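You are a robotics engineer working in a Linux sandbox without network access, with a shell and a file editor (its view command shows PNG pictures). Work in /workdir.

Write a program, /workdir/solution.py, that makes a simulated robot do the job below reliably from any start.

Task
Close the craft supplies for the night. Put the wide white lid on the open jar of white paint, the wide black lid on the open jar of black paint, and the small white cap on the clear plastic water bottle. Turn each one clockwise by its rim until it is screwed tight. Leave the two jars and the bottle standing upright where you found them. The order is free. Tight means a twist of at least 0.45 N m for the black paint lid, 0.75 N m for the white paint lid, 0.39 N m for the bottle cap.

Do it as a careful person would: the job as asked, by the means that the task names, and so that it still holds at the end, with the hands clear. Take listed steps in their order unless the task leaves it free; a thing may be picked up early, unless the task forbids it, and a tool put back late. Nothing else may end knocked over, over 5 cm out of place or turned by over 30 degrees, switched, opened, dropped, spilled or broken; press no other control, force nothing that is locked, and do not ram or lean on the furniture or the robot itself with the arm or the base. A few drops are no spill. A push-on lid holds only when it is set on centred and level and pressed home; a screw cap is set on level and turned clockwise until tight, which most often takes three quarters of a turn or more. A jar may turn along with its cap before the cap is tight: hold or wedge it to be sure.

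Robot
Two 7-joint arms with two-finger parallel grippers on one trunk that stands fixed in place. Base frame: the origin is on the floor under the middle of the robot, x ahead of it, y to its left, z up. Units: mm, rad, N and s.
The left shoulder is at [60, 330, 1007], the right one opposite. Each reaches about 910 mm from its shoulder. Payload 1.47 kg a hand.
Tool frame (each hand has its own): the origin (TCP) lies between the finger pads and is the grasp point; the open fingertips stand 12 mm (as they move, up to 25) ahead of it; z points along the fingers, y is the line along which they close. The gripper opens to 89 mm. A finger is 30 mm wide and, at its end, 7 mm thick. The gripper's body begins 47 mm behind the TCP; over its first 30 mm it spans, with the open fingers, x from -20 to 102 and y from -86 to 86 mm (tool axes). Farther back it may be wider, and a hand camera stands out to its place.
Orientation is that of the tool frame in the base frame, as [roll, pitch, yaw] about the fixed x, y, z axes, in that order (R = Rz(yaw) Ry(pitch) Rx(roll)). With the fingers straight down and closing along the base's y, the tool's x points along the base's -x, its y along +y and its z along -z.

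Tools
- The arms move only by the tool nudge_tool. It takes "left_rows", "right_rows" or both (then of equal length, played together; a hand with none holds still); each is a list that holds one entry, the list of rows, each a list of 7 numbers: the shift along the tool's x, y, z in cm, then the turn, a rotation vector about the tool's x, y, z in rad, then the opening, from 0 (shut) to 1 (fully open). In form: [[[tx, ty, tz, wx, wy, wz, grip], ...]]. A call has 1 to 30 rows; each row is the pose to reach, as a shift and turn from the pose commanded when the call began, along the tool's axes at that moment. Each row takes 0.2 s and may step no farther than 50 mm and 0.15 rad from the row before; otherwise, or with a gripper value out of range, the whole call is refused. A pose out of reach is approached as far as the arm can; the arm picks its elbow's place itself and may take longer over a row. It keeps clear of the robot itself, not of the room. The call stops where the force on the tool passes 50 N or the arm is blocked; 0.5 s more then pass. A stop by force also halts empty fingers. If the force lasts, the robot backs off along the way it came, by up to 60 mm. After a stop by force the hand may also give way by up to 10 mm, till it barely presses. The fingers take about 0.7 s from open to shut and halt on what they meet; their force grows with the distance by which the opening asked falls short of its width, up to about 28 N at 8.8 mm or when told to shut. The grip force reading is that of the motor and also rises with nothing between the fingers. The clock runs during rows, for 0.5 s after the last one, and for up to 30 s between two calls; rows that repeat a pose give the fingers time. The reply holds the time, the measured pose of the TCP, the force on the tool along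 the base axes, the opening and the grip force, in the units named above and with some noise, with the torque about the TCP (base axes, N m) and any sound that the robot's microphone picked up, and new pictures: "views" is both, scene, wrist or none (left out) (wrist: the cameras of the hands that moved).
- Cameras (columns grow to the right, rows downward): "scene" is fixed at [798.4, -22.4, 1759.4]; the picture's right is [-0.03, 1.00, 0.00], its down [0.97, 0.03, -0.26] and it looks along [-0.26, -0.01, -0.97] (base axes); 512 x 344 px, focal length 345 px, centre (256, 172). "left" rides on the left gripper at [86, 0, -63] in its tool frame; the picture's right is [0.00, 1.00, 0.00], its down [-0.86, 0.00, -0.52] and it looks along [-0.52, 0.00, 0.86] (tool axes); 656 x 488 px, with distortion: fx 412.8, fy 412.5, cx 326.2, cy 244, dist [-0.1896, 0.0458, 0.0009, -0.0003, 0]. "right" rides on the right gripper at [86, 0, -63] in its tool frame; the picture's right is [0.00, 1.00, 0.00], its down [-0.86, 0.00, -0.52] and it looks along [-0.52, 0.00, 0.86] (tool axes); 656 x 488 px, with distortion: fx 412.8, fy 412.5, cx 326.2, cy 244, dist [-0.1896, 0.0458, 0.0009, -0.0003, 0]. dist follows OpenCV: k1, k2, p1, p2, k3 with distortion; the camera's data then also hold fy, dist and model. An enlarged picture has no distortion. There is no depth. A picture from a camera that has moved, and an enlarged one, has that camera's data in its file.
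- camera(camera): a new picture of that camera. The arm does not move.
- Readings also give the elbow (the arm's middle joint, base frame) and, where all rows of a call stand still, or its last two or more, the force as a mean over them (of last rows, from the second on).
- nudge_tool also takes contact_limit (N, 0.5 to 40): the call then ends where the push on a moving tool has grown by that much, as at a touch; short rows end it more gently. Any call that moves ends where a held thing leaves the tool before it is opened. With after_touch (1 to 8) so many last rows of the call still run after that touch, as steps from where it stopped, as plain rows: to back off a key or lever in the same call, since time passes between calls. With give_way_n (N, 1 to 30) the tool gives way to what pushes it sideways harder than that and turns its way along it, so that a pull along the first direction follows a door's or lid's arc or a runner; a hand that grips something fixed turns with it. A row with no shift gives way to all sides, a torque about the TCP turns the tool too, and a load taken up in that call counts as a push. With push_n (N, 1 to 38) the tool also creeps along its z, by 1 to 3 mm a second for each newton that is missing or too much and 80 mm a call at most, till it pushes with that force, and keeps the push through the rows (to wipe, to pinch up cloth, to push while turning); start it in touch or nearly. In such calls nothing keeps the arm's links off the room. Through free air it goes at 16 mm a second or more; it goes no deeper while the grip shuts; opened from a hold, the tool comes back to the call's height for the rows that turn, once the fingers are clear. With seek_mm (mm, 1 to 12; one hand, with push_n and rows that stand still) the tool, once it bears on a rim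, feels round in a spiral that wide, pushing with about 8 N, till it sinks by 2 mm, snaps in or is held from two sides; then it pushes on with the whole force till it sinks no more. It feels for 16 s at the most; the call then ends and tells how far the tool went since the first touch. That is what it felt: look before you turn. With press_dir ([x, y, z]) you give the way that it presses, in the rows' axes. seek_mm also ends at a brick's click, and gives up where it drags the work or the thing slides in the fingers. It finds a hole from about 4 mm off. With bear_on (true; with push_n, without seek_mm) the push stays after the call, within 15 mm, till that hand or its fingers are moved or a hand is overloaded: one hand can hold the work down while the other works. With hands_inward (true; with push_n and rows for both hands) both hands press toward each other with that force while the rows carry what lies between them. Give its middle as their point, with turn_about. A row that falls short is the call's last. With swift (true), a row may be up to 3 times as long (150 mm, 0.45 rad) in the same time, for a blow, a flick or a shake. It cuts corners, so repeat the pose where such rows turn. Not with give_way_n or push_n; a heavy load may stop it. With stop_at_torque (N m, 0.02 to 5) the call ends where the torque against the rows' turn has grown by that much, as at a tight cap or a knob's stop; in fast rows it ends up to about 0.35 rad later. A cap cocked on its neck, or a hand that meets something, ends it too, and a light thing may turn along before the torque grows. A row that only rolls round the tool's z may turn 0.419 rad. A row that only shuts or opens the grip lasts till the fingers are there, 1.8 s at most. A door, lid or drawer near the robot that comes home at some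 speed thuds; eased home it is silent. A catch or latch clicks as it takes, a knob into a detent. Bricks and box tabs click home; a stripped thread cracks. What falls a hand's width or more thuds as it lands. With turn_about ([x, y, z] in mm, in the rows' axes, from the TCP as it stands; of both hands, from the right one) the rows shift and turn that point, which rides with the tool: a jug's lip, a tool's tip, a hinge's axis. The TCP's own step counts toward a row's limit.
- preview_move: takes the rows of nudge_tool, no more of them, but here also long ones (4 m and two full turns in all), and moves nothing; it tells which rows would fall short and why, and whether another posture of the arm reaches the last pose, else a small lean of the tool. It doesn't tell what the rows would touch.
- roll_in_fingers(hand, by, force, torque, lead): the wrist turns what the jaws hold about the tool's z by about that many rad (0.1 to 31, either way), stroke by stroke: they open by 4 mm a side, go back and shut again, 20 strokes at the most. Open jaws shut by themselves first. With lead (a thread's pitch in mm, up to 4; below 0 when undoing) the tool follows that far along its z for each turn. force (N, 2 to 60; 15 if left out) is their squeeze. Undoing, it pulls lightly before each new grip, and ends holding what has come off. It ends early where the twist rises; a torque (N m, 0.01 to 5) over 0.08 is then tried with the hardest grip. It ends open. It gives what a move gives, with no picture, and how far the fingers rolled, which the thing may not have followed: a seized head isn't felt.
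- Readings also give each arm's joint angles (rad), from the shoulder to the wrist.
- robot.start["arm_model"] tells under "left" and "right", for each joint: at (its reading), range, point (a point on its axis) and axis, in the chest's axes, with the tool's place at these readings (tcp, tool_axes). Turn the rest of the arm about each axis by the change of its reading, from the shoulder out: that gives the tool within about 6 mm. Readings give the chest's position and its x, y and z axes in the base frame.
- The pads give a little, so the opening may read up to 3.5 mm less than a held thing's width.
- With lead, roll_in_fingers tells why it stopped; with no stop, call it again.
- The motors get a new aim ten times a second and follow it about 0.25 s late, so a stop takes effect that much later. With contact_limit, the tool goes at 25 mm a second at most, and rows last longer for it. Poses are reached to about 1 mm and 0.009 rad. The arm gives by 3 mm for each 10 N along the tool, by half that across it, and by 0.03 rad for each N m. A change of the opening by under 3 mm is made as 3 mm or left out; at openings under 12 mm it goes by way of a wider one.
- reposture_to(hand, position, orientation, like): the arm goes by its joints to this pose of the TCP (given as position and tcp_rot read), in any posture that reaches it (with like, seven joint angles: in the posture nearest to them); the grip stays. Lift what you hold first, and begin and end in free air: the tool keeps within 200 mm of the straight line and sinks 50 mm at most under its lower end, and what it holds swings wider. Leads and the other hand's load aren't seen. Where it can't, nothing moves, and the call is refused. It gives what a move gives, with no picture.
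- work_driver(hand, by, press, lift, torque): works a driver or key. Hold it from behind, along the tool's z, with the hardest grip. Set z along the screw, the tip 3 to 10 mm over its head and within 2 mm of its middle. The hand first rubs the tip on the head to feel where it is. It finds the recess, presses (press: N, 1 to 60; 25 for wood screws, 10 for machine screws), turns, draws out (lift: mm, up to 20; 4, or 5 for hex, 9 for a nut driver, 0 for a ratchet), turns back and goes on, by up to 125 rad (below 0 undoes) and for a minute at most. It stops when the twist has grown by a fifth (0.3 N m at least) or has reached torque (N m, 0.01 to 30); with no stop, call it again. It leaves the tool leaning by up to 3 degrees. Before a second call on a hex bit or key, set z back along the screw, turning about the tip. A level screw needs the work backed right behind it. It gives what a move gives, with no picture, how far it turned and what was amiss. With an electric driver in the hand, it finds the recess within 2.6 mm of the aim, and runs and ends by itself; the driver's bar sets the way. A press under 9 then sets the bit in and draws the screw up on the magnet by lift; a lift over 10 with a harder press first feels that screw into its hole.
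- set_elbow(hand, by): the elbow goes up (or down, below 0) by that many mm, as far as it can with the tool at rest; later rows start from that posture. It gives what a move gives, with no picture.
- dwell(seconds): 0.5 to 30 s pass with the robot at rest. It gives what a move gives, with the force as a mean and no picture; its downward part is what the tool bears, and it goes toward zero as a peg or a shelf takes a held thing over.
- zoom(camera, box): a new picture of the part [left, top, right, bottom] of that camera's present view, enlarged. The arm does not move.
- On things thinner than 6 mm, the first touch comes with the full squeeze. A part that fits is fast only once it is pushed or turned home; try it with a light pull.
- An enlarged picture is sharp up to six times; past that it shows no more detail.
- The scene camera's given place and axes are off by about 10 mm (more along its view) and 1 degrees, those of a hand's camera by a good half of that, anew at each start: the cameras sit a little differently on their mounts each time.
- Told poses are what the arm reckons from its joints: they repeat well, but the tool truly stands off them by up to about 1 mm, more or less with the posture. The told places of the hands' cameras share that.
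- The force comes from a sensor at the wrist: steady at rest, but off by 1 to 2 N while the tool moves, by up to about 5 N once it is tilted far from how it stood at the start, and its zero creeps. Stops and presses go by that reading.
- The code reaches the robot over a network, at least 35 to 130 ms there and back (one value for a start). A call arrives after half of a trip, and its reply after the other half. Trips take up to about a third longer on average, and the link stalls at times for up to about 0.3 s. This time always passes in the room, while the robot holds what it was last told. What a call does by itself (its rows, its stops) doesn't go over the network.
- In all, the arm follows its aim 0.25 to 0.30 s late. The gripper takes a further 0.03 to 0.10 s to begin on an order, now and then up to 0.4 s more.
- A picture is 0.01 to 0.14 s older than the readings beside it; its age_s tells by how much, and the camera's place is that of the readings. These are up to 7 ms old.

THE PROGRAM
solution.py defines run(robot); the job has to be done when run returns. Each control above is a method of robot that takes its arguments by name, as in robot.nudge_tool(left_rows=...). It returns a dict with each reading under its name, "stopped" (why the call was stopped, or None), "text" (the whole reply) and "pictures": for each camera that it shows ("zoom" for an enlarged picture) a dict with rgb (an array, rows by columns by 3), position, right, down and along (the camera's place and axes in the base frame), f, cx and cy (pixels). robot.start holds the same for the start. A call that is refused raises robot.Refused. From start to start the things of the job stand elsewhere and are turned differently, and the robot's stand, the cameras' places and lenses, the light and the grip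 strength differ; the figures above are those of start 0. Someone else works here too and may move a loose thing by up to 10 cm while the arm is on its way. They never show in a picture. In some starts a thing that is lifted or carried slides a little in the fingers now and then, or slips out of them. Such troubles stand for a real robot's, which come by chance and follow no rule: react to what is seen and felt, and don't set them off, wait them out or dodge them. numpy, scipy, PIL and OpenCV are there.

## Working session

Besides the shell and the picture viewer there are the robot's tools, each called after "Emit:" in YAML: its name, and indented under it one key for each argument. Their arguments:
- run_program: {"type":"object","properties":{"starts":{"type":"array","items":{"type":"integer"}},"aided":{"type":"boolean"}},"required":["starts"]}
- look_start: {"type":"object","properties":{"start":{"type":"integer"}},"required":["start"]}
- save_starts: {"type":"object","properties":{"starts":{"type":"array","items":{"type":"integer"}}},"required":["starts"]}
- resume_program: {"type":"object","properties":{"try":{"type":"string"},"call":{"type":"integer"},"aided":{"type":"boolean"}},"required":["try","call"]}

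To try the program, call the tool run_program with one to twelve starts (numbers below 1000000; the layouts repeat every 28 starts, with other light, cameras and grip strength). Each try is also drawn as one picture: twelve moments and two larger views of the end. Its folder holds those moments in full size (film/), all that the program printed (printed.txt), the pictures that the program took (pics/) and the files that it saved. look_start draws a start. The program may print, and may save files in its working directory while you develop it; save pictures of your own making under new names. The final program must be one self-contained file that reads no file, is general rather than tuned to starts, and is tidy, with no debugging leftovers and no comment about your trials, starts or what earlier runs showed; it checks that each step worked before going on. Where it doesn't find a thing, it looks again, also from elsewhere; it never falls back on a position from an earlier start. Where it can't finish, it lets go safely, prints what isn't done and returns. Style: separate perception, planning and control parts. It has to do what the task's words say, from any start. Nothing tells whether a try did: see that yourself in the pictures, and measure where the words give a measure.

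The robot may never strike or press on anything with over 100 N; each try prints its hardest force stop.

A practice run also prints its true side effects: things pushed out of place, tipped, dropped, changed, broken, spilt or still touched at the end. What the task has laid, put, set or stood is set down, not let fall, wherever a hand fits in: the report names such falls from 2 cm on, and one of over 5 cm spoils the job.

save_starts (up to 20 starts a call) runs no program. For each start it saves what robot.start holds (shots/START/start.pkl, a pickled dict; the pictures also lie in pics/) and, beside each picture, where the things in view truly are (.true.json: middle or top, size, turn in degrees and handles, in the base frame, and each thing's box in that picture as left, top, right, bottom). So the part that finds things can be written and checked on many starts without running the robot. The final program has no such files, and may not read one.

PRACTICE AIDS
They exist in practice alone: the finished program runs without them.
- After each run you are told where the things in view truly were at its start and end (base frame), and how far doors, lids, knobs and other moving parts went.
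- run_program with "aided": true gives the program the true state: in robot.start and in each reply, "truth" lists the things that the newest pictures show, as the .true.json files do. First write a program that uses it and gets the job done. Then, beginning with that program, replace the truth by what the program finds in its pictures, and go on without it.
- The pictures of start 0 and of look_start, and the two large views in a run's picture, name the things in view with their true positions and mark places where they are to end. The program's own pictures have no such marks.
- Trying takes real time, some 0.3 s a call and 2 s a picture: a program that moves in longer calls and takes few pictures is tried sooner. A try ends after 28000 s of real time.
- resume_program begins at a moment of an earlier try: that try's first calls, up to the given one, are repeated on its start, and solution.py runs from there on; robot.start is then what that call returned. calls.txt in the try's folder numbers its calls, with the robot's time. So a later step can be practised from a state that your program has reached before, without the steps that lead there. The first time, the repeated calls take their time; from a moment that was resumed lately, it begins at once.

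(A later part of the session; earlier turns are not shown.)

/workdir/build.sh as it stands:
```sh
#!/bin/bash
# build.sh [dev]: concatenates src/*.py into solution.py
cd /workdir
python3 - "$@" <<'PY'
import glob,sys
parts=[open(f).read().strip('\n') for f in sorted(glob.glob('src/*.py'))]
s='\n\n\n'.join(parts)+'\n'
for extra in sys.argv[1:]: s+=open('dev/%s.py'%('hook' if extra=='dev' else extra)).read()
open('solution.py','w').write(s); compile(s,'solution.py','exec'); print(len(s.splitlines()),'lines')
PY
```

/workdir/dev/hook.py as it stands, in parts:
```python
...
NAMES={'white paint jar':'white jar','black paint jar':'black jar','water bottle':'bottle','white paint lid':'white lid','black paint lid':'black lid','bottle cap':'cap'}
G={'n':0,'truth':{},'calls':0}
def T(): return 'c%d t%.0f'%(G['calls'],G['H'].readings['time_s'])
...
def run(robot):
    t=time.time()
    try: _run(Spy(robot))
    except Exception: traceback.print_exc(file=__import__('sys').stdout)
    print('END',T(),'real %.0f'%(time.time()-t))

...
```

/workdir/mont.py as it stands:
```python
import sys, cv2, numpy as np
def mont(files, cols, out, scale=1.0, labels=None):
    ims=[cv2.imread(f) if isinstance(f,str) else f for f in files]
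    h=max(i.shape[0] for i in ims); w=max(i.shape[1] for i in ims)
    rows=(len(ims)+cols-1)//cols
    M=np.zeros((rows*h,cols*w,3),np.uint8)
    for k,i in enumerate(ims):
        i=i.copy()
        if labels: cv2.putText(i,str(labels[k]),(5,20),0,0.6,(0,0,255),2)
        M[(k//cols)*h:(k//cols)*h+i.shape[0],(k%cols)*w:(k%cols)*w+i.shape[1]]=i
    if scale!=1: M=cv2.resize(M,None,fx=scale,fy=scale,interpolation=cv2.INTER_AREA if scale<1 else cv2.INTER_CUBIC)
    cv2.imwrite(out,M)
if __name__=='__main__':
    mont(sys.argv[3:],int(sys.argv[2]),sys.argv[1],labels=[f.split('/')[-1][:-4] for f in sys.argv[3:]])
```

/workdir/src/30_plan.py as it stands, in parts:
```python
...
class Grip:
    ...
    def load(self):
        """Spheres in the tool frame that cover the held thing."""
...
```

Emit:
run_program:
  starts: [0,1,2,4]
  aided: true

```text
start 0: the program ran to its end; ended at 614 s after 338 calls; force stops 0; side effects: none; picture: runs/015_start0/film.png
truly, at the start (base frame, mm): white paint jar middle [611.0, 20.0, 793.0], turned -133.0 degrees; black paint jar middle [736.0, -43.0, 793.0], turned -178.0 degrees; water bottle middle [855.0, -10.0, 854.0], turned -144.0 degrees; white paint lid middle [530.0, 120.0, 766.0], turned -90.0 degrees; black paint lid middle [530.0, -220.0, 766.0], turned -90.0 degrees
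truly, at the end (base frame, mm): white paint jar middle [611.0, 20.0, 793.0], turned -133.0 degrees; black paint jar middle [737.0, -44.0, 793.0], turned -179.0 degrees; water bottle middle [856.0, -11.0, 854.0], turned -143.0 degrees
truly, parts that move: loaded glue stick slides from 0 (shut) to 126 (open) mm: 0 at the start, 0 to 0 on the way, 0 at the end; glue gun trigger turns from 0 (shut) to 17 (open) degrees: -0 at the start, -0 to -0 on the way, -0 at the end
ied [736.  -44.  771.2] TRUE [736.0, -44.0] yaw -179.0 tilt 1 z [772.0, 838.0]
  set down [737.3 -44.5 759.1] c222 t362
survey {'black jar': ([737.0, -45.0], 1.4), 'white jar': ([611.0, 19.0], 1.4), 'bottle': ([856.0, -11.0], 1.5), 'cap': ([670.0, -182.0], 1.6)} c231 t373
== carry bottle left t10 [-38.2 -38.2] to [540. 160.] lift 40 2 tallest 50.0 plan 29.3s
  locate bottle moved [-0.2  0.1 -0.3] err [ 0.9 -0.7 -1.1] score 0.46
  locate bottle moved [-0.2 -0.1  0. ] err [ 0.7 -0.9 -1.1] score 0.48
  grasped bottle w 59.6 gf 28.1 F [0.0, -1.4, -3.0] c238 t418
  carried [539.6 158.7 799.1] TRUE [539.0, 159.0] yaw -143.0 tilt 0 z [801.0, 989.0]
  set down [540.  158.5 758.3] c244 t435
survey {'black jar': ([737.0, -45.0], 1.4), 'white jar': ([611.0, 19.0], 1.4), 'bottle': ([540.0, 158.0], 0.6), 'cap': ([670.0, -182.0], 1.6)} c253 t448
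== close bottle hold left -70 t10 lean 20 stroke [ -57.5 -112.5] pick -61 tallest 50.0 plan 0.1s
  locate bottle moved [ 0.6 -0.2 -0.3] err [ 0.6 -0.8 -1. ] score 0.56
  locate bottle moved [-0.   0.4  0.2] err [ 0.6 -0.4 -0.8] score 0.49
  grasped bottle w 60.0 gf 27.3 F [-0.9, -0.8, -2.5] c259 t459
  locate cap moved [ 0.8  1.5 -0.5] err [ 0.8 -0.1 -1.2] score 0.39
  locate cap moved [ 0.  -0.  -0.2] err [ 0.9 -0.1 -1.4] score 0.29
  grasped cap w 30.8 gf 28.0 F [0.1, 0.0, 1.4] c265 t469
  held cap (array([ 2.3, -0. , -3. ]), 'pitch 2.0') expect [540.2 157.6 976. ] TRUE [540.0, 158.0] yaw -85.0 tilt 0 z [976.0, 993.0] c269 t477
  SETON cap pecks 1 vs seen [-0.4  0.8] score 0.20 vs holder [0.  0.1] z by pick -9.8  c272 t484
  strokes [(0.0, 0.1, 0), (-0.04, -0.1, 0), (-0.03, 0.0, 0), (0.0, 2.8, 0), (-0.32, 0.2, 1)]
  TIGHTEN True needed 0.39 zero -0.01 0.33 0.35 0.37 0.45 0.45 0.50 0.49 F [0.5, 0.1, -0.2] c302 t539
survey {'black jar': ([737.0, -45.0], 1.4), 'white jar': ([611.0, 19.0], 1.4), 'bottle': ([537.0, 161.0], 4.2)} c316 t560
== bring_back bottle left t30 [-19.6 -19.6] to [855.7 -10.9] lift 40 2 tallest 50.0 plan 10.3s
  locate bottle moved [ 4.3 -2.4 -0.9] err [ 0.3 -0.8 -1.6] score 0.47
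  locate bottle moved [-0.2  0.1 -0.2] err [ 0.1 -0.7 -1.8] score 0.44
  grasped bottle w 61.2 gf 27.5 F [-0.6, -0.7, 0.2] c322 t583
  carried [855.7 -11.  799.9] TRUE [855.0, -11.0] yaw -143.0 tilt 0 z [801.0, 989.0]
  set down [856.3 -11.5 759. ] c328 t600
survey {'black jar': ([737.0, -45.0], 1.4), 'white jar': ([611.0, 19.0], 1.4), 'bottle': ([857.0, -12.0], 1.3)} c338 t614
All three lids are screwed tight.
END c338 t614 real 586

start 1: the program ran to its end; ended at 564 s after 356 calls; force stops 0; side effects: none; picture: runs/015_start1/film.png
truly, at the start (base frame, mm): white paint jar middle [576.0, -21.0, 793.0], turned 138.0 degrees; black paint jar middle [491.0, -250.0, 793.0], turned -34.0 degrees; water bottle middle [837.0, 32.0, 854.0], turned 127.0 degrees; white paint lid middle [580.0, 170.0, 766.0], turned -90.0 degrees; black paint lid middle [580.0, -170.0, 766.0], turned -90.0 degrees
truly, at the end (base frame, mm): white paint jar middle [575.0, -21.0, 793.0], turned 129.0 degrees; black paint jar middle [492.0, -250.0, 793.0], turned -33.0 degrees; water bottle middle [840.0, 31.0, 854.0], turned 115.0 degrees; black paint lid middle [492.0, -250.0, 823.0], turned 18.0 degrees
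truly, parts that move: loaded glue stick slides from 0 (shut) to 126 (open) mm: 0 at the start, 0 to 0 on the way, 0 at the end; glue gun trigger turns from 0 (shut) to 17 (open) degrees: -0 at the start, -0 to -0 on the way, -0 at the end
35 0.56 0.58 0.70 0.78 0.82 0.81 0.89 0.96 1.03 F [0.4, -2.6, -0.1] c215 t330
survey {'black jar': ([492.0, -250.0], 0.5), 'white jar': ([575.0, -21.0], 0.5), 'bottle': ([837.0, 33.0], 0.8), 'cap': ([720.0, -130.0], 0.5)} c231 t352
== carry bottle left t10 [-20.9 -20.9] to [620. 120.] lift 12 3 tallest 50.0 plan 0.6s
  locate bottle moved [ 1.2  0.8 -0.9] err [1.2 1.6 0.4] score 0.46
  locate bottle moved [ 0.3 -0.5 -0.1] err [1.5 1.2 0.3] score 0.37
  grasped bottle w 61.2 gf 27.2 F [0.8, -0.2, -0.7] c237 t366
  carried [621.  120.9 773.7] TRUE [620.0, 120.0] yaw 126.0 tilt 0 z [774.0, 963.0]
  set down [621.2 120.4 759.7] c243 t378
survey {'black jar': ([492.0, -250.0], 0.5), 'white jar': ([575.0, -21.0], 0.5), 'bottle': ([617.0, 121.0], 3.2), 'cap': ([720.0, -130.0], 0.5)} c254 t389
== close bottle hold left -70 t10 lean 20 stroke [ -82.5 -117.5] pick -88 tallest 50.0 plan 0.1s
  locate bottle moved [ 2.1 -0.4 -1.8] err [-0.6  1.3 -0.4] score 0.53
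  locate bottle moved [-0.1 -0.6 -0.6] err [-0.7  0.7 -1.1] score 0.37
  grasped bottle w 59.8 gf 27.9 F [0.9, 0.1, -0.6] c260 t402
  locate cap moved [ 0.6  1.1 -1. ] err [0.5 1.5 0.3] score 0.38
  locate cap moved [-0.1  0.8  0. ] err [0.4 2.3 0.3] score 0.28
  grasped cap w 31.3 gf 27.7 F [-0.1, -0.9, 1.1] c266 t412
  held cap (array([-1.4,  0. ,  1.3]), 'pitch -2.0') expect [617.2 120.3 976.8] TRUE [617.0, 118.0] yaw -84.0 tilt 0 z [976.0, 992.0] c270 t420
  SETON cap pecks 1 vs seen [-0.2 -1.9] score 0.20 vs holder [-0.6 -0. ] z by pick -9.5  c273 t427
  strokes [(0.02, 2.0, 0), (0.02, 3.0, 0), (0.03, 1.5, 0), (0.05, 0.7, 0), (0.02, 3.4, 0), (0.07, 1.8, 0), (0.09, 1.2, 0), (-0.25, 1.4, 1)]
  TIGHTEN True needed 0.39 zero 0.02 0.26 0.28 0.35 0.34 0.39 0.45 0.49 0.53 F [0.6, -1.0, 0.8] c316 t497
survey {'black jar': ([492.0, -250.0], 0.5), 'white jar': ([574.0, -21.0], 0.6), 'bottle': ([617.0, 120.0], 2.6)} c332 t519
== bring_back bottle left t10 [-20.7 -30.3] to [838.5  33.2] lift 12 3 tallest 50.0 plan 0.6s
  locate bottle moved [ 2.4 -0.1 -2.2] err [ 0.   0.9 -0.9] score 0.47
  locate bottle moved [ 0.5 -0.6 -0.7] err [ 0.5  0.3 -1.6] score 0.38
  grasped bottle w 61.2 gf 27.6 F [0.4, -0.6, 0.0] c339 t535
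  carried [838.3  32.9 774.2] TRUE [839.0, 31.0] yaw 115.0 tilt 0 z [776.0, 964.0]
  set down [839.1  32.8 758.1] c345 t547
survey {'black jar': ([492.0, -250.0], 0.5), 'white jar': ([574.0, -21.0], 0.6), 'bottle': ([840.0, 32.0], 1.2)} c356 t563
All three lids are screwed tight.
END c356 t563 real 564

start 2: the program ran to its end; ended at 624 s after 386 calls; force stops 0; side effects: none; picture: runs/015_start2/film.png
truly, at the start (base frame, mm): white paint jar middle [697.0, 38.0, 793.0], turned 67.0 degrees; black paint jar middle [535.0, 6.0, 793.0], turned 180.0 degrees; water bottle middle [873.0, 121.0, 854.0], turned 153.0 degrees; white paint lid middle [530.0, 220.0, 766.0], turned -90.0 degrees; black paint lid middle [530.0, -120.0, 766.0], turned -90.0 degrees
truly, at the end (base frame, mm): white paint jar middle [698.0, 38.0, 793.0], turned 65.0 degrees; black paint jar middle [535.0, 6.0, 793.0], turned -179.0 degrees; water bottle middle [875.0, 122.0, 854.0], turned 154.0 degrees
truly, parts that move: loaded glue stick slides from 0 (shut) to 126 (open) mm: 0 at the start, 0 to 0 on the way, 0 at the end; glue gun trigger turns from 0 (shut) to 17 (open) degrees: -0 at the start, -0 to -0 on the way, -0 at the end
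 [773.0, 839.0]
  set down [697.7  38.4 759.5] c236 t367
survey {'black jar': ([536.0, 7.0], 1.1), 'white jar': ([697.0, 38.0], 0.7), 'bottle': ([872.0, 122.0], 0.8), 'cap': ([670.0, -80.0], 0.4)} c247 t378
== carry bottle left t10 [-14.4 -14.4] to [580. 160.] lift 40 2 tallest 50.0 plan 15.7s
  locate bottle moved [ 1.3 -0.7 -0.2] err [ 0.8  0.  -0.6] score 0.49
  locate bottle moved [-0.1 -0.5 -0.3] err [ 0.6 -0.4 -0.9] score 0.41
  grasped bottle w 60.1 gf 28.1 F [-0.2, 0.4, 0.4] c253 t406
  carried [579.4 161.  799.8] TRUE [579.0, 161.0] yaw 153.0 tilt 0 z [800.0, 988.0]
  set down [580.2 161.1 759.6] c259 t421
survey {'black jar': ([536.0, 7.0], 1.1), 'white jar': ([697.0, 38.0], 0.8), 'bottle': ([578.0, 162.0], 1.7), 'cap': ([670.0, -80.0], 0.4)} c270 t432
== close bottle hold left -70 t10 lean 20 stroke [ -82.5 -117.5] pick -83 tallest 50.0 plan 0.1s
  locate bottle moved [ 0.8 -2.3 -1.2] err [-0.8 -1.7 -1.7] score 0.55
  locate bottle moved [-0.3  0.1 -0.5] err [-1.1 -1.6 -2.1] score 0.45
  grasped bottle w 59.6 gf 27.3 F [0.2, 0.5, -0.1] c276 t444
  locate cap moved [2.5 0.3 0. ] err [ 2.   0.3 -0.4] score 0.31
  locate cap moved [-0.2  1.3 -0.6] err [ 1.9  1.6 -1. ] score 0.21
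  grasped cap w 31.2 gf 28.0 F [0.1, -0.5, -0.7] c282 t454
  held cap (array([-9.6,  0. ,  8.2]), 'pitch -2.0') expect [578.6 161.6 976.6] TRUE [579.0, 160.0] yaw -89.0 tilt 0 z [977.0, 993.0] c286 t461
  SETON cap pecks 5 vs seen [-0.5 -1.2] score 0.19 vs holder [-1.7  0.8] z by pick -9.8 miss z -0.2 c301 t482
  strokes [(0.05, 0.2, 0), (0.05, 2.5, 0), (0.02, -0.1, 0), (0.05, -0.3, 0), (0.01, -0.5, 0), (0.03, -0.7, 0), (0.08, -0.2, 0), (-0.21, -0.3, 1)]
  TIGHTEN True needed 0.39 zero 0.01 0.21 0.26 0.29 0.31 0.34 0.42 0.43 0.46 0.51 0.55 F [0.7, -1.0, -0.1] c346 t552
survey {'black jar': ([536.0, 7.0], 1.1), 'white jar': ([697.0, 38.0], 0.8), 'bottle': ([574.0, 162.0], 4.7)} c362 t573
== bring_back bottle left t10 [-33.1 -32.9] to [873.6 120.6] lift 40 2 tallest 50.0 plan 7.4s
  locate bottle moved [ 4.4 -1.9 -1.7] err [-0.2 -1.3 -2.1] score 0.50
  locate bottle moved [ 0.1 -0.4 -0.5] err [-0.1 -1.7 -2.6] score 0.45
  grasped bottle w 60.7 gf 27.8 F [0.0, 1.3, 3.4] c368 t593
  carried [873.2 120.  798.8] TRUE [874.0, 121.0] yaw 154.0 tilt 0 z [802.0, 990.0]
  set down [873.4 120.1 757. ] c374 t609
survey {'black jar': ([536.0, 7.0], 1.1), 'white jar': ([697.0, 38.0], 0.8), 'bottle': ([874.0, 123.0], 1.2)} c386 t624
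All three lids are screwed tight.
END c386 t624 real 607

start 4: the program ran to its end; ended at 590 s after 358 calls; force stops 0; side effects: none; picture: runs/015_start4/film.png
truly, at the start (base frame, mm): white paint jar middle [802.0, -47.0, 793.0], turned 80.0 degrees; black paint jar middle [467.0, -47.0, 793.0], turned 76.0 degrees; water bottle middle [565.0, -20.0, 854.0], turned 124.0 degrees; white paint lid middle [580.0, 220.0, 766.0], turned -90.0 degrees
truly, at the end (base frame, mm): white paint jar middle [803.0, -46.0, 793.0], turned 81.0 degrees; black paint jar middle [467.0, -48.0, 793.0], turned 76.0 degrees; water bottle middle [565.0, -19.0, 854.0], turned 125.0 degrees
truly, parts that move: loaded glue stick slides from 0 (shut) to 126 (open) mm: 0 at the start, 0 to 0 on the way, 0 at the end; glue gun trigger turns from 0 (shut) to 17 (open) degrees: -0 at the start, -0 to -0 on the way, -0 at the end
.7 -0. ] score 0.30
  locate white lid moved [ 0.7 -1.3 -0.7] err [ 0.5 -0.6 -0.7] score 0.23
  grasped white lid w 60.1 gf 27.8 F [0.1, 0.3, 0.2] c203 t321
  held white lid (array([ 1.6,  0. , -0.8]), 'pitch 1.0') expect [ 541.3 -159.5  854.2] TRUE [540.0, -159.0] yaw -81.0 tilt 0 z [854.0, 868.0] c208 t333
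  SETON white lid pecks 1 vs seen [-0.9  0.3] score 0.53 vs holder [-0.5  0.2] z by pick -6.4  c211 t340
  strokes [(0.08, 0.5, 0), (0.03, 2.6, 0), (0.06, 2.4, 0), (0.08, 3.0, 0), (0.05, 2.4, 0), (0.04, 2.8, 0), (0.03, 1.0, 1)]
  TIGHTEN True needed 0.75 zero -0.02 0.22 0.30 0.36 0.43 0.47 0.55 0.61 0.70 0.74 0.82 0.90 0.99 F [0.0, 0.1, 3.4] c254 t408
survey {'black jar': ([467.0, -48.0], 0.5), 'white jar': ([540.0, -162.0], 0.9), 'bottle': ([564.0, -21.0], 1.4), 'cap': ([720.0, -81.0], 1.1)} c271 t436
== bring_back white jar right t50 [94.3 44.2] to [801.7 -46.9] lift 12 3 tallest 50.0 plan 3.1s
  locate white jar moved [-0.3  0.2 -1.8] err [-0.3 -0.6 -0.6] score 0.44
  locate white jar moved [-0.   0.3 -0.2] err [-0.3 -0.4 -0.8] score 0.45
  grasped white jar w 61.6 gf 27.8 F [0.0, -0.2, 0.2] c278 t454
  carried [802.2 -46.2 773.6] TRUE [803.0, -46.0] yaw 81.0 tilt 0 z [774.0, 841.0]
  set down [802.3 -46.3 759.4] c284 t469
survey {'black jar': ([466.0, -48.0], 0.6), 'white jar': ([802.0, -47.0], 1.0), 'bottle': ([564.0, -21.0], 1.4), 'cap': ([720.0, -81.0], 1.1)} c295 t483
== close bottle hold left -70 t10 lean 20 stroke [ -30. -110.] pick -84 tallest 50.0 plan 0.1s
  locate bottle moved [ 1.7  1.1 -1.7] err [ 0.4  0.5 -0.5] score 0.54
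  locate bottle moved [-0.1 -0.7 -0.7] err [ 0.3 -0.1 -1.3] score 0.50
  grasped bottle w 59.5 gf 27.8 F [-0.4, 1.0, 0.5] c301 t495
  locate cap moved [ 2.1  0.  -1.2] err [ 1.9 -1.1  0. ] score 0.40
  locate cap moved [-0.  -0.2 -0.6] err [ 1.9 -1.3 -0.6] score 0.30
  grasped cap w 31.2 gf 27.5 F [-0.5, 0.1, 0.4] c307 t505
  held cap (array([-2.7,  0. ,  2.1]), 'pitch -3.0') expect [563.7 -19.8 977. ] TRUE [563.0, -19.0] yaw -34.0 tilt 0 z [977.0, 994.0] c311 t511
  SETON cap pecks 1 vs seen [0.  0.1] score 0.18 vs holder [0.5 0.4] z by pick -9.7  c314 t518
  strokes [(0.02, 0.2, 0), (0.0, 0.2, 0), (0.03, 3.5, 0), (-0.19, 0.3, 1)]
  TIGHTEN True needed 0.39 zero 0.00 0.26 0.27 0.33 0.36 0.38 0.42 0.46 0.51 0.56 F [-0.6, 1.0, 0.1] c342 t570
survey {'black jar': ([466.0, -48.0], 0.6), 'white jar': ([802.0, -47.0], 1.0), 'bottle': ([564.0, -20.0], 1.3)} c358 t590
All three lids are screwed tight.
END c358 t590 real 567
```

```bash
cd /workdir && python3 - <<'EOF'
p='dev/hook.py'; s=open(p).read()
s=s.replace("G={'n':0","""import builtins
def print(*a,**k):
    k.pop('file',None)
    with open('log.txt','a') as f: builtins.print(*a,file=f,**k)
    if a and isinstance(a[0],str) and a[0].split(' ')[0] in ('Trying','Giving','Not','All','CRASH'): builtins.print(*a)
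G={'n':0""")
s=s.replace("traceback.print_exc(file=__import__('sys').stdout)","print('CRASH',traceback.format_exc())")
open(p,'w').write(s)
EOF
./build.sh dev; grep -h -E "SETON|TIGHTEN" runs/015*/printed.txt | grep -E "lid|0.45|0.75" | cut -c1-170
```

```text
1614 lines
  SETON white lid pecks 3 vs seen [1.1 0.7] score 0.28 vs holder [1.3 0.1] z by pick -6.3 miss z 0.3 c56 t82
  TIGHTEN True needed 0.75 zero -0.00 0.24 0.31 0.37 0.45 0.50 0.59 0.65 0.72 0.78 0.88 0.92 1.00 F [0.6, -0.7, 2.6] c99 t156
  SETON black lid pecks 1 vs seen [-0.3 -0.2] score 0.29 vs holder [0.6 0.3] z by pick -5.1  c153 t245
  TIGHTEN True needed 0.45 zero 0.01 0.17 0.19 0.24 0.29 0.34 0.41 0.42 0.47 0.48 0.56 0.59 F [-1.4, -0.8, 0.1] c195 t316
  TIGHTEN True needed 0.39 zero -0.01 0.33 0.35 0.37 0.45 0.45 0.50 0.49 F [0.5, 0.1, -0.2] c302 t539
  SETON black lid pecks 1 vs seen [ 1.2 -0.8] score 0.32 vs holder [-0.7 -0.4] z by pick -4.9  c54 t80
  TIGHTEN True needed 0.45 zero 0.01 0.26 0.28 0.33 0.31 0.44 0.47 0.52 0.56 0.61 F [0.6, 0.4, 0.6] c98 t154
  SETON white lid pecks 11 vs seen [-0.1  1. ] score 0.32 vs holder [ 2.5 -0.1] z by pick -6.4 miss z 0.0 c162 t246
  TIGHTEN True needed 0.75 zero -0.02 0.29 0.37 0.42 0.44 0.36 0.49 0.56 0.44 0.35 0.56 0.58 0.70 0.78 0.82 0.81 0.89 0.96 1.03 F [0.4, -2.6, -0.1] c215 t330
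  TIGHTEN True needed 0.39 zero 0.02 0.26 0.28 0.35 0.34 0.39 0.45 0.49 0.53 F [0.6, -1.0, 0.8] c316 t497
  SETON black lid pecks 4 vs seen [-0.4 -1.5] score 0.28 vs holder [0.9 2.1] z by pick -6.3 miss z 0.2 c63 t83
  TIGHTEN True needed 0.45 zero -0.00 0.21 0.23 0.27 0.29 0.35 0.40 0.45 0.48 0.51 0.57 0.61 F [-1.8, -0.9, 0.2] c105 t151
  SETON white lid pecks 1 vs seen [-0.1  1. ] score 0.33 vs holder [-0.3 -0.1] z by pick -6.6  c163 t244
  TIGHTEN True needed 0.75 zero -0.01 0.26 0.30 0.39 0.45 0.52 0.60 0.66 0.73 0.79 0.87 0.91 0.92 F [1.4, -0.8, -0.2] c206 t312
  SETON black lid pecks 5 vs seen [-0.4 -0.5] score 0.39 vs holder [ 1.1 -0.7] z by pick -6.4 miss z -0.2 c88 t127
  TIGHTEN True needed 0.45 zero 0.01 0.19 0.20 0.27 0.33 0.37 0.38 0.42 0.50 0.52 0.57 0.63 F [-0.1, -1.7, 0.2] c130 t195
  SETON white lid pecks 1 vs seen [-0.9  0.3] score 0.53 vs holder [-0.5  0.2] z by pick -6.4  c211 t340
  TIGHTEN True needed 0.75 zero -0.02 0.22 0.30 0.36 0.43 0.47 0.55 0.61 0.70 0.74 0.82 0.90 0.99 F [0.0, 0.1, 3.4] c254 t408
```

Emit:
run_program:
  starts: [5,6,7,8,9,10,11,12,13,14,15,16]
  aided: true

```text
start 5: the program ran to its end; ended at 515 s after 340 calls; force stops 0; side effects: none; picture: runs/016_start5/film.png
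truly, at the start (base frame, mm): white paint jar middle [421.0, 39.0, 793.0], turned 85.0 degrees; black paint jar middle [549.0, -49.0, 793.0], turned 144.0 degrees; water bottle middle [674.0, -223.0, 854.0], turned -69.0 degrees; white paint lid middle [530.0, 170.0, 766.0], turned -90.0 degrees; black paint lid middle [530.0, -170.0, 766.0], turned -90.0 degrees
truly, at the end (base frame, mm): white paint jar middle [420.0, 39.0, 793.0], turned 84.0 degrees; black paint jar middle [549.0, -49.0, 793.0], turned 143.0 degrees; water bottle middle [674.0, -223.0, 854.0], turned -70.0 degrees; bottle cap middle [674.0, -223.0, 944.0], turned 69.0 degrees; white paint lid middle [420.0, 39.0, 823.0], turned 11.0 degrees
truly, parts that move: loaded glue stick slides from 0 (shut) to 126 (open) mm: 0 at the start, 0 to 0 on the way, 0 at the end; glue gun trigger turns from 0 (shut) to 17 (open) degrees: -0 at the start, -0 to -0 on the way, -0 at the end
All three lids are screwed tight.

start 6: the program ran to its end; ended at 180 s after 110 calls; force stops 0; side effects: none; picture: runs/016_start6/film.png
truly, at the start (base frame, mm): white paint jar middle [751.0, -37.0, 793.0], turned 3.0 degrees; black paint jar middle [394.0, -278.0, 793.0], turned -38.0 degrees; water bottle middle [549.0, -95.0, 854.0], turned -44.0 degrees; white paint lid middle [480.0, 120.0, 766.0], turned -90.0 degrees; black paint lid middle [480.0, -220.0, 766.0], turned -90.0 degrees
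truly, at the end (base frame, mm): white paint jar middle [751.0, -37.0, 793.0], turned 3.0 degrees; black paint jar middle [393.0, -279.0, 793.0], turned -39.0 degrees; water bottle middle [549.0, -95.0, 854.0], turned -44.0 degrees; black paint lid middle [393.0, -279.0, 823.0], turned 5.0 degrees; white paint lid middle [480.0, 120.0, 766.0], turned -90.0 degrees
truly, parts that move: loaded glue stick slides from 0 (shut) to 126 (open) mm: 0 at the start, 0 to 0 on the way, 0 at the end; glue gun trigger turns from 0 (shut) to 17 (open) degrees: -0 at the start, -0 to -0 on the way, -0 at the end
Giving up, because it found no way there; nothing moved.
Not done: the white lid is not screwed tight; the cap is not screwed tight.

start 7: the program ran to its end; ended at 575 s after 339 calls; force stops 0; side effects: none; picture: runs/016_start7/film.png
truly, at the start (base frame, mm): white paint jar middle [454.0, 22.0, 793.0], turned -46.0 degrees; black paint jar middle [420.0, -134.0, 793.0], turned 96.0 degrees; water bottle middle [619.0, 135.0, 854.0], turned -31.0 degrees; white paint lid middle [530.0, 220.0, 766.0], turned -90.0 degrees; black paint lid middle [530.0, -120.0, 766.0], turned -90.0 degrees; wood offcut middle [719.0, 141.0, 764.0], turned -105.0 degrees
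truly, at the end (base frame, mm): white paint jar middle [455.0, 23.0, 793.0], turned -49.0 degrees; black paint jar middle [420.0, -134.0, 793.0], turned 95.0 degrees; water bottle middle [620.0, 135.0, 854.0], turned -32.0 degrees; black paint lid middle [420.0, -134.0, 823.0], turned 10.0 degrees; bottle cap middle [620.0, 135.0, 944.0], turned 12.0 degrees
truly, parts that move: loaded glue stick slides from 0 (shut) to 126 (open) mm: 0 at the start, 0 to 0 on the way, 0 at the end; glue gun trigger turns from 0 (shut) to 17 (open) degrees: -0 at the start, -0 to -0 on the way, -0 at the end
All three lids are screwed tight.

start 8: the program ran to its end; ended at 497 s after 297 calls; force stops 0; side effects: none; picture: runs/016_start8/film.png
truly, at the start (base frame, mm): white paint jar middle [425.0, -3.0, 793.0], turned 98.0 degrees; black paint jar middle [541.0, -257.0, 793.0], turned 23.0 degrees; water bottle middle [841.0, 14.0, 854.0], turned -143.0 degrees; black paint lid middle [530.0, -170.0, 766.0], turned -90.0 degrees; white paint lid middle [530.0, 170.0, 766.0], turned -90.0 degrees
truly, at the end (base frame, mm): white paint jar middle [425.0, -3.0, 793.0], turned 97.0 degrees; black paint jar middle [542.0, -257.0, 793.0], turned 22.0 degrees; water bottle middle [843.0, 13.0, 854.0], turned -153.0 degrees; black paint lid middle [542.0, -257.0, 823.0], turned 11.0 degrees
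truly, parts that move: loaded glue stick slides from 0 (shut) to 126 (open) mm: 0 at the start, 0 to 0 on the way, 0 at the end; glue gun trigger turns from 0 (shut) to 17 (open) degrees: -0 at the start, -0 to -0 on the way, -0 at the end
All three lids are screwed tight.

start 9: the program ran to its end; ended at 512 s after 313 calls; force stops 0; side effects: none; picture: runs/016_start9/film.png
truly, at the start (base frame, mm): white paint jar middle [494.0, 275.0, 793.0], turned 177.0 degrees; black paint jar middle [609.0, 43.0, 793.0], turned 163.0 degrees; water bottle middle [859.0, 74.0, 854.0], turned 54.0 degrees; black paint lid middle [530.0, -170.0, 766.0], turned -90.0 degrees; white paint lid middle [530.0, 170.0, 766.0], turned -90.0 degrees
truly, at the end (base frame, mm): white paint jar middle [493.0, 276.0, 793.0], turned 177.0 degrees; black paint jar middle [609.0, 43.0, 793.0], turned 163.0 degrees; water bottle middle [804.0, 95.0, 854.0], turned 58.0 degrees; white paint lid middle [493.0, 276.0, 823.0], turned 43.0 degrees
truly, parts that move: loaded glue stick slides from 0 (shut) to 126 (open) mm: 0 at the start, 0 to 0 on the way, 0 at the end; glue gun trigger turns from 0 (shut) to 17 (open) degrees: -0 at the start, -0 to -0 on the way, -0 at the end
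All three lids are screwed tight.

start 10: the program ran to its end; ended at 572 s after 366 calls; force stops 0; side effects: none; picture: runs/016_start10/film.png
truly, at the start (base frame, mm): white paint jar middle [366.0, 203.0, 793.0], turned -77.0 degrees; black paint jar middle [451.0, -105.0, 793.0], turned -96.0 degrees; water bottle middle [729.0, 14.0, 854.0], turned 174.0 degrees; white paint lid middle [380.0, 120.0, 766.0], turned -90.0 degrees; black paint lid middle [380.0, -220.0, 766.0], turned -90.0 degrees; bottle cap middle [520.0, -180.0, 768.0], turned -90.0 degrees; blank plaque middle [585.0, 230.0, 766.0], turned -86.0 degrees; wood offcut middle [569.0, 41.0, 764.0], turned -105.0 degrees
truly, at the end (base frame, mm): white paint jar middle [368.0, 201.0, 793.0], turned -87.0 degrees; black paint jar middle [452.0, -105.0, 793.0], turned -95.0 degrees; water bottle middle [730.0, 14.0, 854.0], turned 175.0 degrees; white paint lid middle [368.0, 201.0, 823.0], turned 1.0 degrees; rough plaque middle [580.0, 430.0, 766.0], turned -95.0 degrees; black paint lid middle [452.0, -105.0, 823.0], turned 16.0 degrees; high digit cube middle [595.0, -245.0, 774.0], turned -73.0 degrees; blank plaque middle [585.0, 230.0, 766.0], turned -86.0 degrees
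truly, parts that move: loaded glue stick slides from 0 (shut) to 126 (open) mm: 0 at the start, 0 to 0 on the way, 0 at the end; glue gun trigger turns from 0 (shut) to 17 (open) degrees: -0 at the start, -0 to -0 on the way, -0 at the end
All three lids are screwed tight.

start 11: the program ran to its end; ended at 688 s after 443 calls; force stops 0; side effects: none; picture: runs/016_start11/film.png
truly, at the start (base frame, mm): white paint jar middle [492.0, 306.0, 793.0], turned 172.0 degrees; black paint jar middle [395.0, -63.0, 793.0], turned -5.0 degrees; water bottle middle [436.0, 18.0, 854.0], turned -180.0 degrees; white paint lid middle [480.0, 220.0, 766.0], turned -90.0 degrees; black paint lid middle [480.0, -120.0, 766.0], turned -90.0 degrees
truly, at the end (base frame, mm): white paint jar middle [492.0, 305.0, 793.0], turned 172.0 degrees; black paint jar middle [396.0, -63.0, 793.0], turned -5.0 degrees; water bottle middle [437.0, 18.0, 854.0], turned -179.0 degrees; white paint lid middle [492.0, 305.0, 823.0], turned 8.0 degrees; bottle cap middle [437.0, 18.0, 944.0], turned 19.0 degrees; black paint lid middle [396.0, -63.0, 823.0], turned 58.0 degrees
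truly, parts that move: loaded glue stick slides from 0 (shut) to 126 (open) mm: 0 at the start, 0 to 0 on the way, 0 at the end; glue gun trigger turns from 0 (shut) to 17 (open) degrees: -0 at the start, -0 to -0 on the way, -0 at the end
All three lids are screwed tight.

start 12: the program ran to its end; ended at 548 s after 353 calls; force stops 0; side effects: none; picture: runs/016_start12/film.png
truly, at the start (base frame, mm): white paint jar middle [392.0, 53.0, 793.0], turned -57.0 degrees; black paint jar middle [464.0, -73.0, 793.0], turned -104.0 degrees; water bottle middle [820.0, 96.0, 854.0], turned 89.0 degrees; black paint lid middle [480.0, -170.0, 766.0], turned -90.0 degrees; white paint lid middle [480.0, 170.0, 766.0], turned -90.0 degrees; bottle cap middle [620.0, -130.0, 768.0], turned -90.0 degrees
truly, at the end (base frame, mm): white paint jar middle [392.0, 53.0, 793.0], turned -57.0 degrees; black paint jar middle [462.0, -74.0, 793.0], turned -103.0 degrees; water bottle middle [819.0, 96.0, 854.0], turned 88.0 degrees; black paint lid middle [462.0, -74.0, 823.0], turned 15.0 degrees; white paint lid middle [392.0, 53.0, 823.0], turned 17.0 degrees
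truly, parts that move: loaded glue stick slides from 0 (shut) to 126 (open) mm: 0 at the start, 0 to 0 on the way, 0 at the end; glue gun trigger turns from 0 (shut) to 17 (open) degrees: -0 at the start, -0 to -0 on the way, -0 at the end
All three lids are screwed tight.

start 13: the program ran to its end; ended at 593 s after 338 calls; force stops 0; side effects: none; picture: runs/016_start13/film.png
truly, at the start (base frame, mm): white paint jar middle [721.0, 30.0, 793.0], turned 22.0 degrees; black paint jar middle [387.0, 137.0, 793.0], turned -66.0 degrees; water bottle middle [810.0, 155.0, 854.0], turned -60.0 degrees; white paint lid middle [480.0, 220.0, 766.0], turned -90.0 degrees; black paint lid middle [480.0, -120.0, 766.0], turned -90.0 degrees
truly, at the end (base frame, mm): white paint jar middle [715.0, 35.0, 793.0], turned 24.0 degrees; black paint jar middle [386.0, 136.0, 793.0], turned -66.0 degrees; water bottle middle [811.0, 154.0, 854.0], turned -50.0 degrees; black paint lid middle [386.0, 136.0, 823.0], turned 9.0 degrees
truly, parts that move: loaded glue stick slides from 0 (shut) to 126 (open) mm: 0 at the start, 0 to 0 on the way, 0 at the end; glue gun trigger turns from 0 (shut) to 17 (open) degrees: -0 at the start, -0 to -0 on the way, -0 at the end; feed carriage slides from 0 (shut) to 5 (open) mm: -0 at the start, -0 to -0 on the way, -0 at the end
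All three lids are screwed tight.

start 14: the program ran to its end; ended at 615 s after 392 calls; force stops 0; side effects: none; picture: runs/016_start14/film.png
truly, at the start (base frame, mm): white paint jar middle [393.0, 235.0, 793.0], turned -154.0 degrees; black paint jar middle [457.0, 7.0, 793.0], turned -60.0 degrees; water bottle middle [576.0, 34.0, 854.0], turned 120.0 degrees; black paint lid middle [480.0, -170.0, 766.0], turned -90.0 degrees; bottle cap middle [620.0, -130.0, 768.0], turned -90.0 degrees; white paint lid middle [480.0, 170.0, 766.0], turned -90.0 degrees
truly, at the end (base frame, mm): white paint jar middle [393.0, 236.0, 793.0], turned -156.0 degrees; black paint jar middle [457.0, 5.0, 793.0], turned -60.0 degrees; water bottle middle [576.0, 33.0, 854.0], turned 120.0 degrees; white paint lid middle [393.0, 236.0, 823.0], turned 29.0 degrees
truly, parts that move: loaded glue stick slides from 0 (shut) to 126 (open) mm: 0 at the start, 0 to 0 on the way, 0 at the end; glue gun trigger turns from 0 (shut) to 17 (open) degrees: -0 at the start, -0 to -0 on the way, -0 at the end
All three lids are screwed tight.

start 15: the program ran to its end; ended at 430 s after 273 calls; force stops 0; side effects: none; picture: runs/016_start15/film.png
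truly, at the start (base frame, mm): white paint jar middle [411.0, -63.0, 793.0], turned 27.0 degrees; black paint jar middle [414.0, 40.0, 793.0], turned 78.0 degrees; water bottle middle [647.0, -21.0, 854.0], turned 84.0 degrees; black paint lid middle [480.0, -220.0, 766.0], turned -90.0 degrees; white paint lid middle [480.0, 120.0, 766.0], turned -90.0 degrees; bottle cap middle [620.0, -180.0, 768.0], turned -90.0 degrees
truly, at the end (base frame, mm): white paint jar middle [410.0, -62.0, 793.0], turned 25.0 degrees; black paint jar middle [413.0, 40.0, 793.0], turned 77.0 degrees; water bottle middle [647.0, -21.0, 854.0], turned 84.0 degrees; white paint lid middle [410.0, -62.0, 823.0], turned 7.0 degrees; black paint lid middle [413.0, 40.0, 823.0], turned 4.0 degrees
truly, parts that move: loaded glue stick slides from 0 (shut) to 126 (open) mm: 0 at the start, 0 to 0 on the way, 0 at the end; glue gun trigger turns from 0 (shut) to 17 (open) degrees: -0 at the start, -0 to -0 on the way, -0 at the end
All three lids are screwed tight.

start 16: the program ran to its end; ended at 634 s after 400 calls; force stops 0; side effects: none; picture: runs/016_start16/film.png
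truly, at the start (base frame, mm): white paint jar middle [628.0, 208.0, 793.0], turned -92.0 degrees; black paint jar middle [584.0, -132.0, 793.0], turned 163.0 degrees; water bottle middle [828.0, -7.0, 854.0], turned -173.0 degrees; black paint lid middle [530.0, -220.0, 766.0], turned -90.0 degrees
truly, at the end (base frame, mm): white paint jar middle [628.0, 208.0, 793.0], turned -96.0 degrees; black paint jar middle [585.0, -133.0, 793.0], turned 155.0 degrees; water bottle middle [829.0, -8.0, 854.0], turned -173.0 degrees; white paint lid middle [628.0, 208.0, 823.0], turned 14.0 degrees; black paint lid middle [585.0, -133.0, 823.0], turned -3.0 degrees
truly, parts that move: loaded glue stick slides from 0 (shut) to 126 (open) mm: 0 at the start, 0 to 0 on the way, 0 at the end
All three lids are screwed tight.
```

```bash
cd /workdir; cat > tmp/sum.py <<'EOF'
import sys,glob,re,numpy as np
fs=[f for a in sys.argv[1:] for f in sorted(glob.glob(f'/workdir/runs/{a}*/log.txt'),key=lambda f:int(re.search(r'start(\d+)',f)[1]))]
for f in fs:
    L=open(f).read().splitlines(); out=[]
    for l in L:
        w=l.split()
        if not w: continue
        if w[0]=='==': out.append('| '+w[1][:5]+' '+w[2]+(' T'+l.split('tallest ')[1][:2] if 'tallest 50' not in l else '')+(' L40' if 'lift 4' in l or 'lift 39' in l else ''))
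        elif w[0]=='SETON': out.append('p'+re.search(r'pecks (\d+)',l)[1])
        elif w[0]=='TIGHTEN':
            tw=[float(x) for x in l.split('zero ')[1].split(' F')[0].split()[1:]] or [0]; out.append('%s%.2f/%d'%('' if w[1]=='True' else '!',max(tw),len(tw)))
        elif w[0] in('Trying','Giving','STOP','SOUND','CRASH','Not'): out.append('<<'+l.strip()[:90]+'>>')
    gf=[float(x) for x in re.findall(r'gf ([\d.]+)',' '.join(L))]
    print(f.split('/')[-2],'gf%.0f'%np.median(gf or [0]),' '.join(out))
EOF
python3 tmp/sum.py 016; grep -h -E "survey|==|carried|set down" runs/016_start9/log.txt | cut -c1-250; tail -5 runs/016_start6/log.txt | cut -c1-200; tail -4 runs/016_start6/calls.txt | cut -c1-300
```

```text
016_start5 gf27 | close black p4 0.60/9 | close white p1 1.11/14 | carry bottle | close bottle p9 0.51/9 | bring bottle
016_start6 gf26 | close black p3 0.60/9 <<Giving up, because it found no way there; nothing moved.>> <<Not done: the white lid is not screwed tight; the cap is not screwed tight.>>
016_start7 gf28 | close black p2 0.61/10 | close white p3 0.94/14 | carry bottle | close bottle p8 0.50/8 | bring bottle
016_start8 gf28 | close black p2 0.58/9 | close white p1 0.98/12 | carry bottle | close bottle p1 0.53/11 | bring bottle
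016_start9 gf28 | close black p6 0.62/9 | close white p2 0.97/12 | carry bottle | close bottle p3 0.55/10 | bring bottle
016_start10 gf28 | close black p9 0.65/9 | close white p4 0.97/18 | carry bottle | close bottle p6 0.56/12 | bring bottle
016_start11 gf28 | carry black | close black p29 0.60/9 | bring black | carry white | close white p1 1.00/12 | bring white | close bottle p10 0.49/7
016_start12 gf28 | close white p1 0.95/12 | carry black | close black p2 0.61/11 | bring black | carry bottle | close bottle p3 0.53/12 | bring bottle
016_start13 gf28 | close black p1 0.57/9 | carry white | close white p1 1.02/10 | bring white | carry bottle L40 | close bottle p2 0.50/9 | bring bottle L40
016_start14 gf28 | close white p5 1.02/12 | carry black | close black p21 0.65/10 | bring black | close bottle p9 0.50/12
016_start15 gf28 | close black p7 0.56/8 | close white p1 0.98/13 | close bottle p1 0.50/12
016_start16 gf28 | close black p1 0.62/15 | carry white | close white p9 0.98/14 | bring white | carry bottle | close bottle p5 0.51/11 | bring bottle
survey {'black jar': ([609.0, 42.0], 0.8), 'white jar': ([494.0, 275.0], 0.4), 'bottle': ([859.0, 74.0], 0.3), 'black lid': ([530.0, -170.0], 0.3), 'white lid': ([530.0, 170.0], 0.5), 'cap': ([670.0, -130.0], 0.3)} c32 t33
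== close black jar hold left -100 t23 lean 20 stroke [ -82.5 -117.5] pick -86 tallest 50.0 plan 0.3s
survey {'black jar': ([609.0, 43.0], 0.6), 'white jar': ([494.0, 275.0], 0.4), 'bottle': ([859.0, 74.0], 0.2), 'white lid': ([530.0, 170.0], 0.3), 'cap': ([670.0, -130.0], 0.2)} c123 t182
== close white jar hold right 25 t23 lean 20 stroke [42.5  7.5] pick 11 tallest 50.0 plan 0.4s
survey {'black jar': ([609.0, 43.0], 0.6), 'white jar': ([493.0, 276.0], 0.5), 'bottle': ([859.0, 74.0], 0.2), 'cap': ([670.0, -130.0], 0.2)} c201 t311
== carry bottle right t10 [41.8 41.8] to [540. -80.] lift 12 3 tallest 50.0 plan 0.1s
  carried [540.3 -81.  771.4] TRUE [540.0, -81.0] yaw 55.0 tilt 0 z [771.0, 959.0]
  set down [540.5 -81.2 760.3] c214 t340
survey {'black jar': ([609.0, 43.0], 0.6), 'white jar': ([493.0, 276.0], 0.5), 'bottle': ([540.0, -82.0], 1.1), 'cap': ([670.0, -130.0], 0.2)} c223 t354
== close bottle hold left -70 t10 lean 20 stroke [ -30. -110.] pick -42 tallest 50.0 plan 0.1s
survey {'black jar': ([609.0, 43.0], 0.6), 'white jar': ([493.0, 276.0], 0.4), 'bottle': ([540.0, -82.0], 1.1)} c292 t469
== bring_back bottle left t30 [-40.7 -40.7] to [859.3  74.3] lift 12 3 tallest 50.0 plan 2.4s
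  carried [859.5  73.5 776.3] TRUE [850.0, 78.0] yaw 66.0 tilt 27 z [755.0, 954.0]
  set down [859.1  72.4 776.2] c304 t498
survey {'black jar': ([609.0, 43.0], 0.6), 'white jar': ([493.0, 276.0], 0.5), 'bottle': ([803.0, 95.0], 0.9)} c313 t512
  strokes [(0.03, 3.4, 0), (0.06, 3.3, 0), (0.08, 3.4, 0), (0.05, 4.6, 0), (0.04, 2.8, 0), (0.06, -0.3, 0), (0.12, 3.1, 0), (-0.24, 0.0, 1)]
  TIGHTEN True needed 0.45 zero -0.01 0.19 0.28 0.34 0.37 0.42 0.45 0.51 0.56 0.60 F [0.1, -1.9, 0.2] c101 t161
Giving up, because it found no way there; nothing moved.
Not done: the white lid is not screwed tight; the cap is not screwed tight.
END c109 t180 real 196
106 170.0 s nudge_tool
107 171.4 s nudge_tool
108 174.3 s nudge_tool
109 180.3 s nudge_tool
```

```bash
cd /workdir && cat > tmp/v3.py <<'EOF'
import pickle,cv2,numpy as np,glob,sys
sys.path.insert(0,'.')
from mont import mont
def im(f):
    if f.endswith('png'): return cv2.resize(cv2.imread(f),(656,488))
    r=pickle.load(open(f,'rb')); p=r.get('pic') or r['scene']; return cv2.resize(np.ascontiguousarray(p['rgb'][:,:,::-1]),(656,488))
fs=[f for p in sys.argv[3:] for f in sorted(glob.glob(p))]
mont([im(f) for f in fs],int(sys.argv[2]),sys.argv[1],labels=[f.split('start')[1][:-4] for f in fs])
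i=cv2.imread(sys.argv[1]); k=min(1,1600/i.shape[1]); cv2.imwrite(sys.argv[1],cv2.resize(i,None,fx=k,fy=k,interpolation=cv2.INTER_AREA))
EOF
ls runs/016_start9/*.pkl runs/016_start13/*.pkl | tr '\n' ' '; grep -E "==|carried|set down|grasped white jar" runs/016_start13/log.txt | cut -c1-150; grep "==" runs/016_start6/log.txt; grep -h -E "held" runs/01[56]*/log.txt runs/015*/printed.txt | grep -v "tilt [01] " | cut -c1-200; grep -h carried runs/016*/log.txt | grep -v "tilt [01] "
```

```text
runs/016_start13/01_survey.pkl runs/016_start13/02_taken.pkl runs/016_start13/03_hover.pkl runs/016_start13/04_survey.pkl runs/016_start13/05_taken.pkl runs/016_start13/06_carried.pkl runs/016_start13/07_survey.pkl runs/016_start13/08_taken.pkl runs/016_start13/09_hover.pkl runs/016_start13/10_survey.pkl runs/016_start13/11_taken.pkl runs/016_start13/12_carried.pkl runs/016_start13/13_survey.pkl runs/016_start13/14_taken.pkl runs/016_start13/15_carried.pkl runs/016_start13/16_survey.pkl runs/016_start13/17_taken.pkl runs/016_start13/18_hover.pkl runs/016_start13/19_survey.pkl runs/016_start13/20_taken.pkl runs/016_start13/21_carried.pkl runs/016_start13/22_survey.pkl runs/016_start9/01_survey.pkl runs/016_start9/02_taken.pkl runs/016_start9/03_hover.pkl runs/016_start9/04_survey.pkl runs/016_start9/05_taken.pkl runs/016_start9/06_hover.pkl runs/016_start9/07_survey.pkl runs/016_start9/08_taken.pkl runs/016_start9/09_carried.pkl runs/016_start9/10_survey.pkl runs/016_start9/11_taken.pkl runs/016_start9/12_hover.pkl runs/016_start9/13_survey.pkl runs/016_start9/14_taken.pkl runs/016_start9/15_carried.pkl runs/016_start9/16_survey.pkl == close black jar hold left -70 t23 lean 20 stroke [-52.5 -87.5] pick -48 tallest 50.0 plan 0.1s
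== carry white jar left t70 [-24.6 -24.6] to [540.  40.] lift 12 2 tallest 50.0 plan 1.4s
  grasped white jar w 60.4 gf 27.6 F [0.2, 0.8, -0.1] c117 t190
  carried [540.2  39.7 772.4] TRUE [540.0, 40.0] yaw 21.0 tilt 2 z [767.0, 836.0]
  set down [540.4  39.3 765.2] c122 t199
== close white jar hold right 70 t23 lean 20 stroke [87.5 52.5] pick 90 tallest 50.0 plan 0.1s
  grasped white jar w 60.4 gf 28.2 F [0.1, -0.2, -1.3] c137 t221
== bring_back white jar left t70 [-31.2 -31.3] to [721.   29.2] lift 12 2 tallest 50.0 plan 0.2s
  grasped white jar w 61.2 gf 27.7 F [0.3, 0.2, -0.6] c218 t360
  carried [721.   29.9 773.9] TRUE [715.0, 34.0] yaw 24.0 tilt 0 z [760.0, 826.0]
  set down [721.1  30.  773.9] c223 t368
== carry bottle left t10 [-13.3  36.7] to [540.  40.] lift 40 3 tallest 50.0 plan 13.0s
  carried [540.2  40.3 799.8] TRUE [541.0, 41.0] yaw -9.0 tilt 0 z [769.0, 957.0]
  set down [540.5  40.6 791.2] c244 t418
== close bottle hold left -70 t10 lean 20 stroke [ -30. -110.] pick -36 tallest 50.0 plan 0.1s
== bring_back bottle left t10 [ 29.1 -11. ] to [809.8 154.2] lift 40 3 tallest 50.0 plan 7.6s
  carried [809.7 154.1 801.6] TRUE [810.0, 154.0] yaw -50.0 tilt 0 z [802.0, 990.0]
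  set down [810.8 154.  760. ] c329 t581
== close black jar hold left -40 t23 lean 20 stroke [-22.5 -57.5] pick -15 tallest 50.0 plan 0.4s
  held white lid (array([ 0.8,  0. , -5.9]), 'pitch -1.0') expect [539.6  39.2 855.8] TRUE [540.0, 41.0] yaw -93.0 tilt 2 z [859.0, 875.0] c146 t235
  held white lid (array([-2.7, -0. ,  2.4]), 'pitch 2.0') expect [494.3 274.6 854.2] TRUE [492.0, 274.0] yaw -60.0 tilt 3 z [853.0, 869.0] c138 t211
  carried [540.2  39.7 772.4] TRUE [540.0, 40.0] yaw 21.0 tilt 2 z [767.0, 836.0]
  carried [859.5  73.5 776.3] TRUE [850.0, 78.0] yaw 66.0 tilt 27 z [755.0, 954.0]
```

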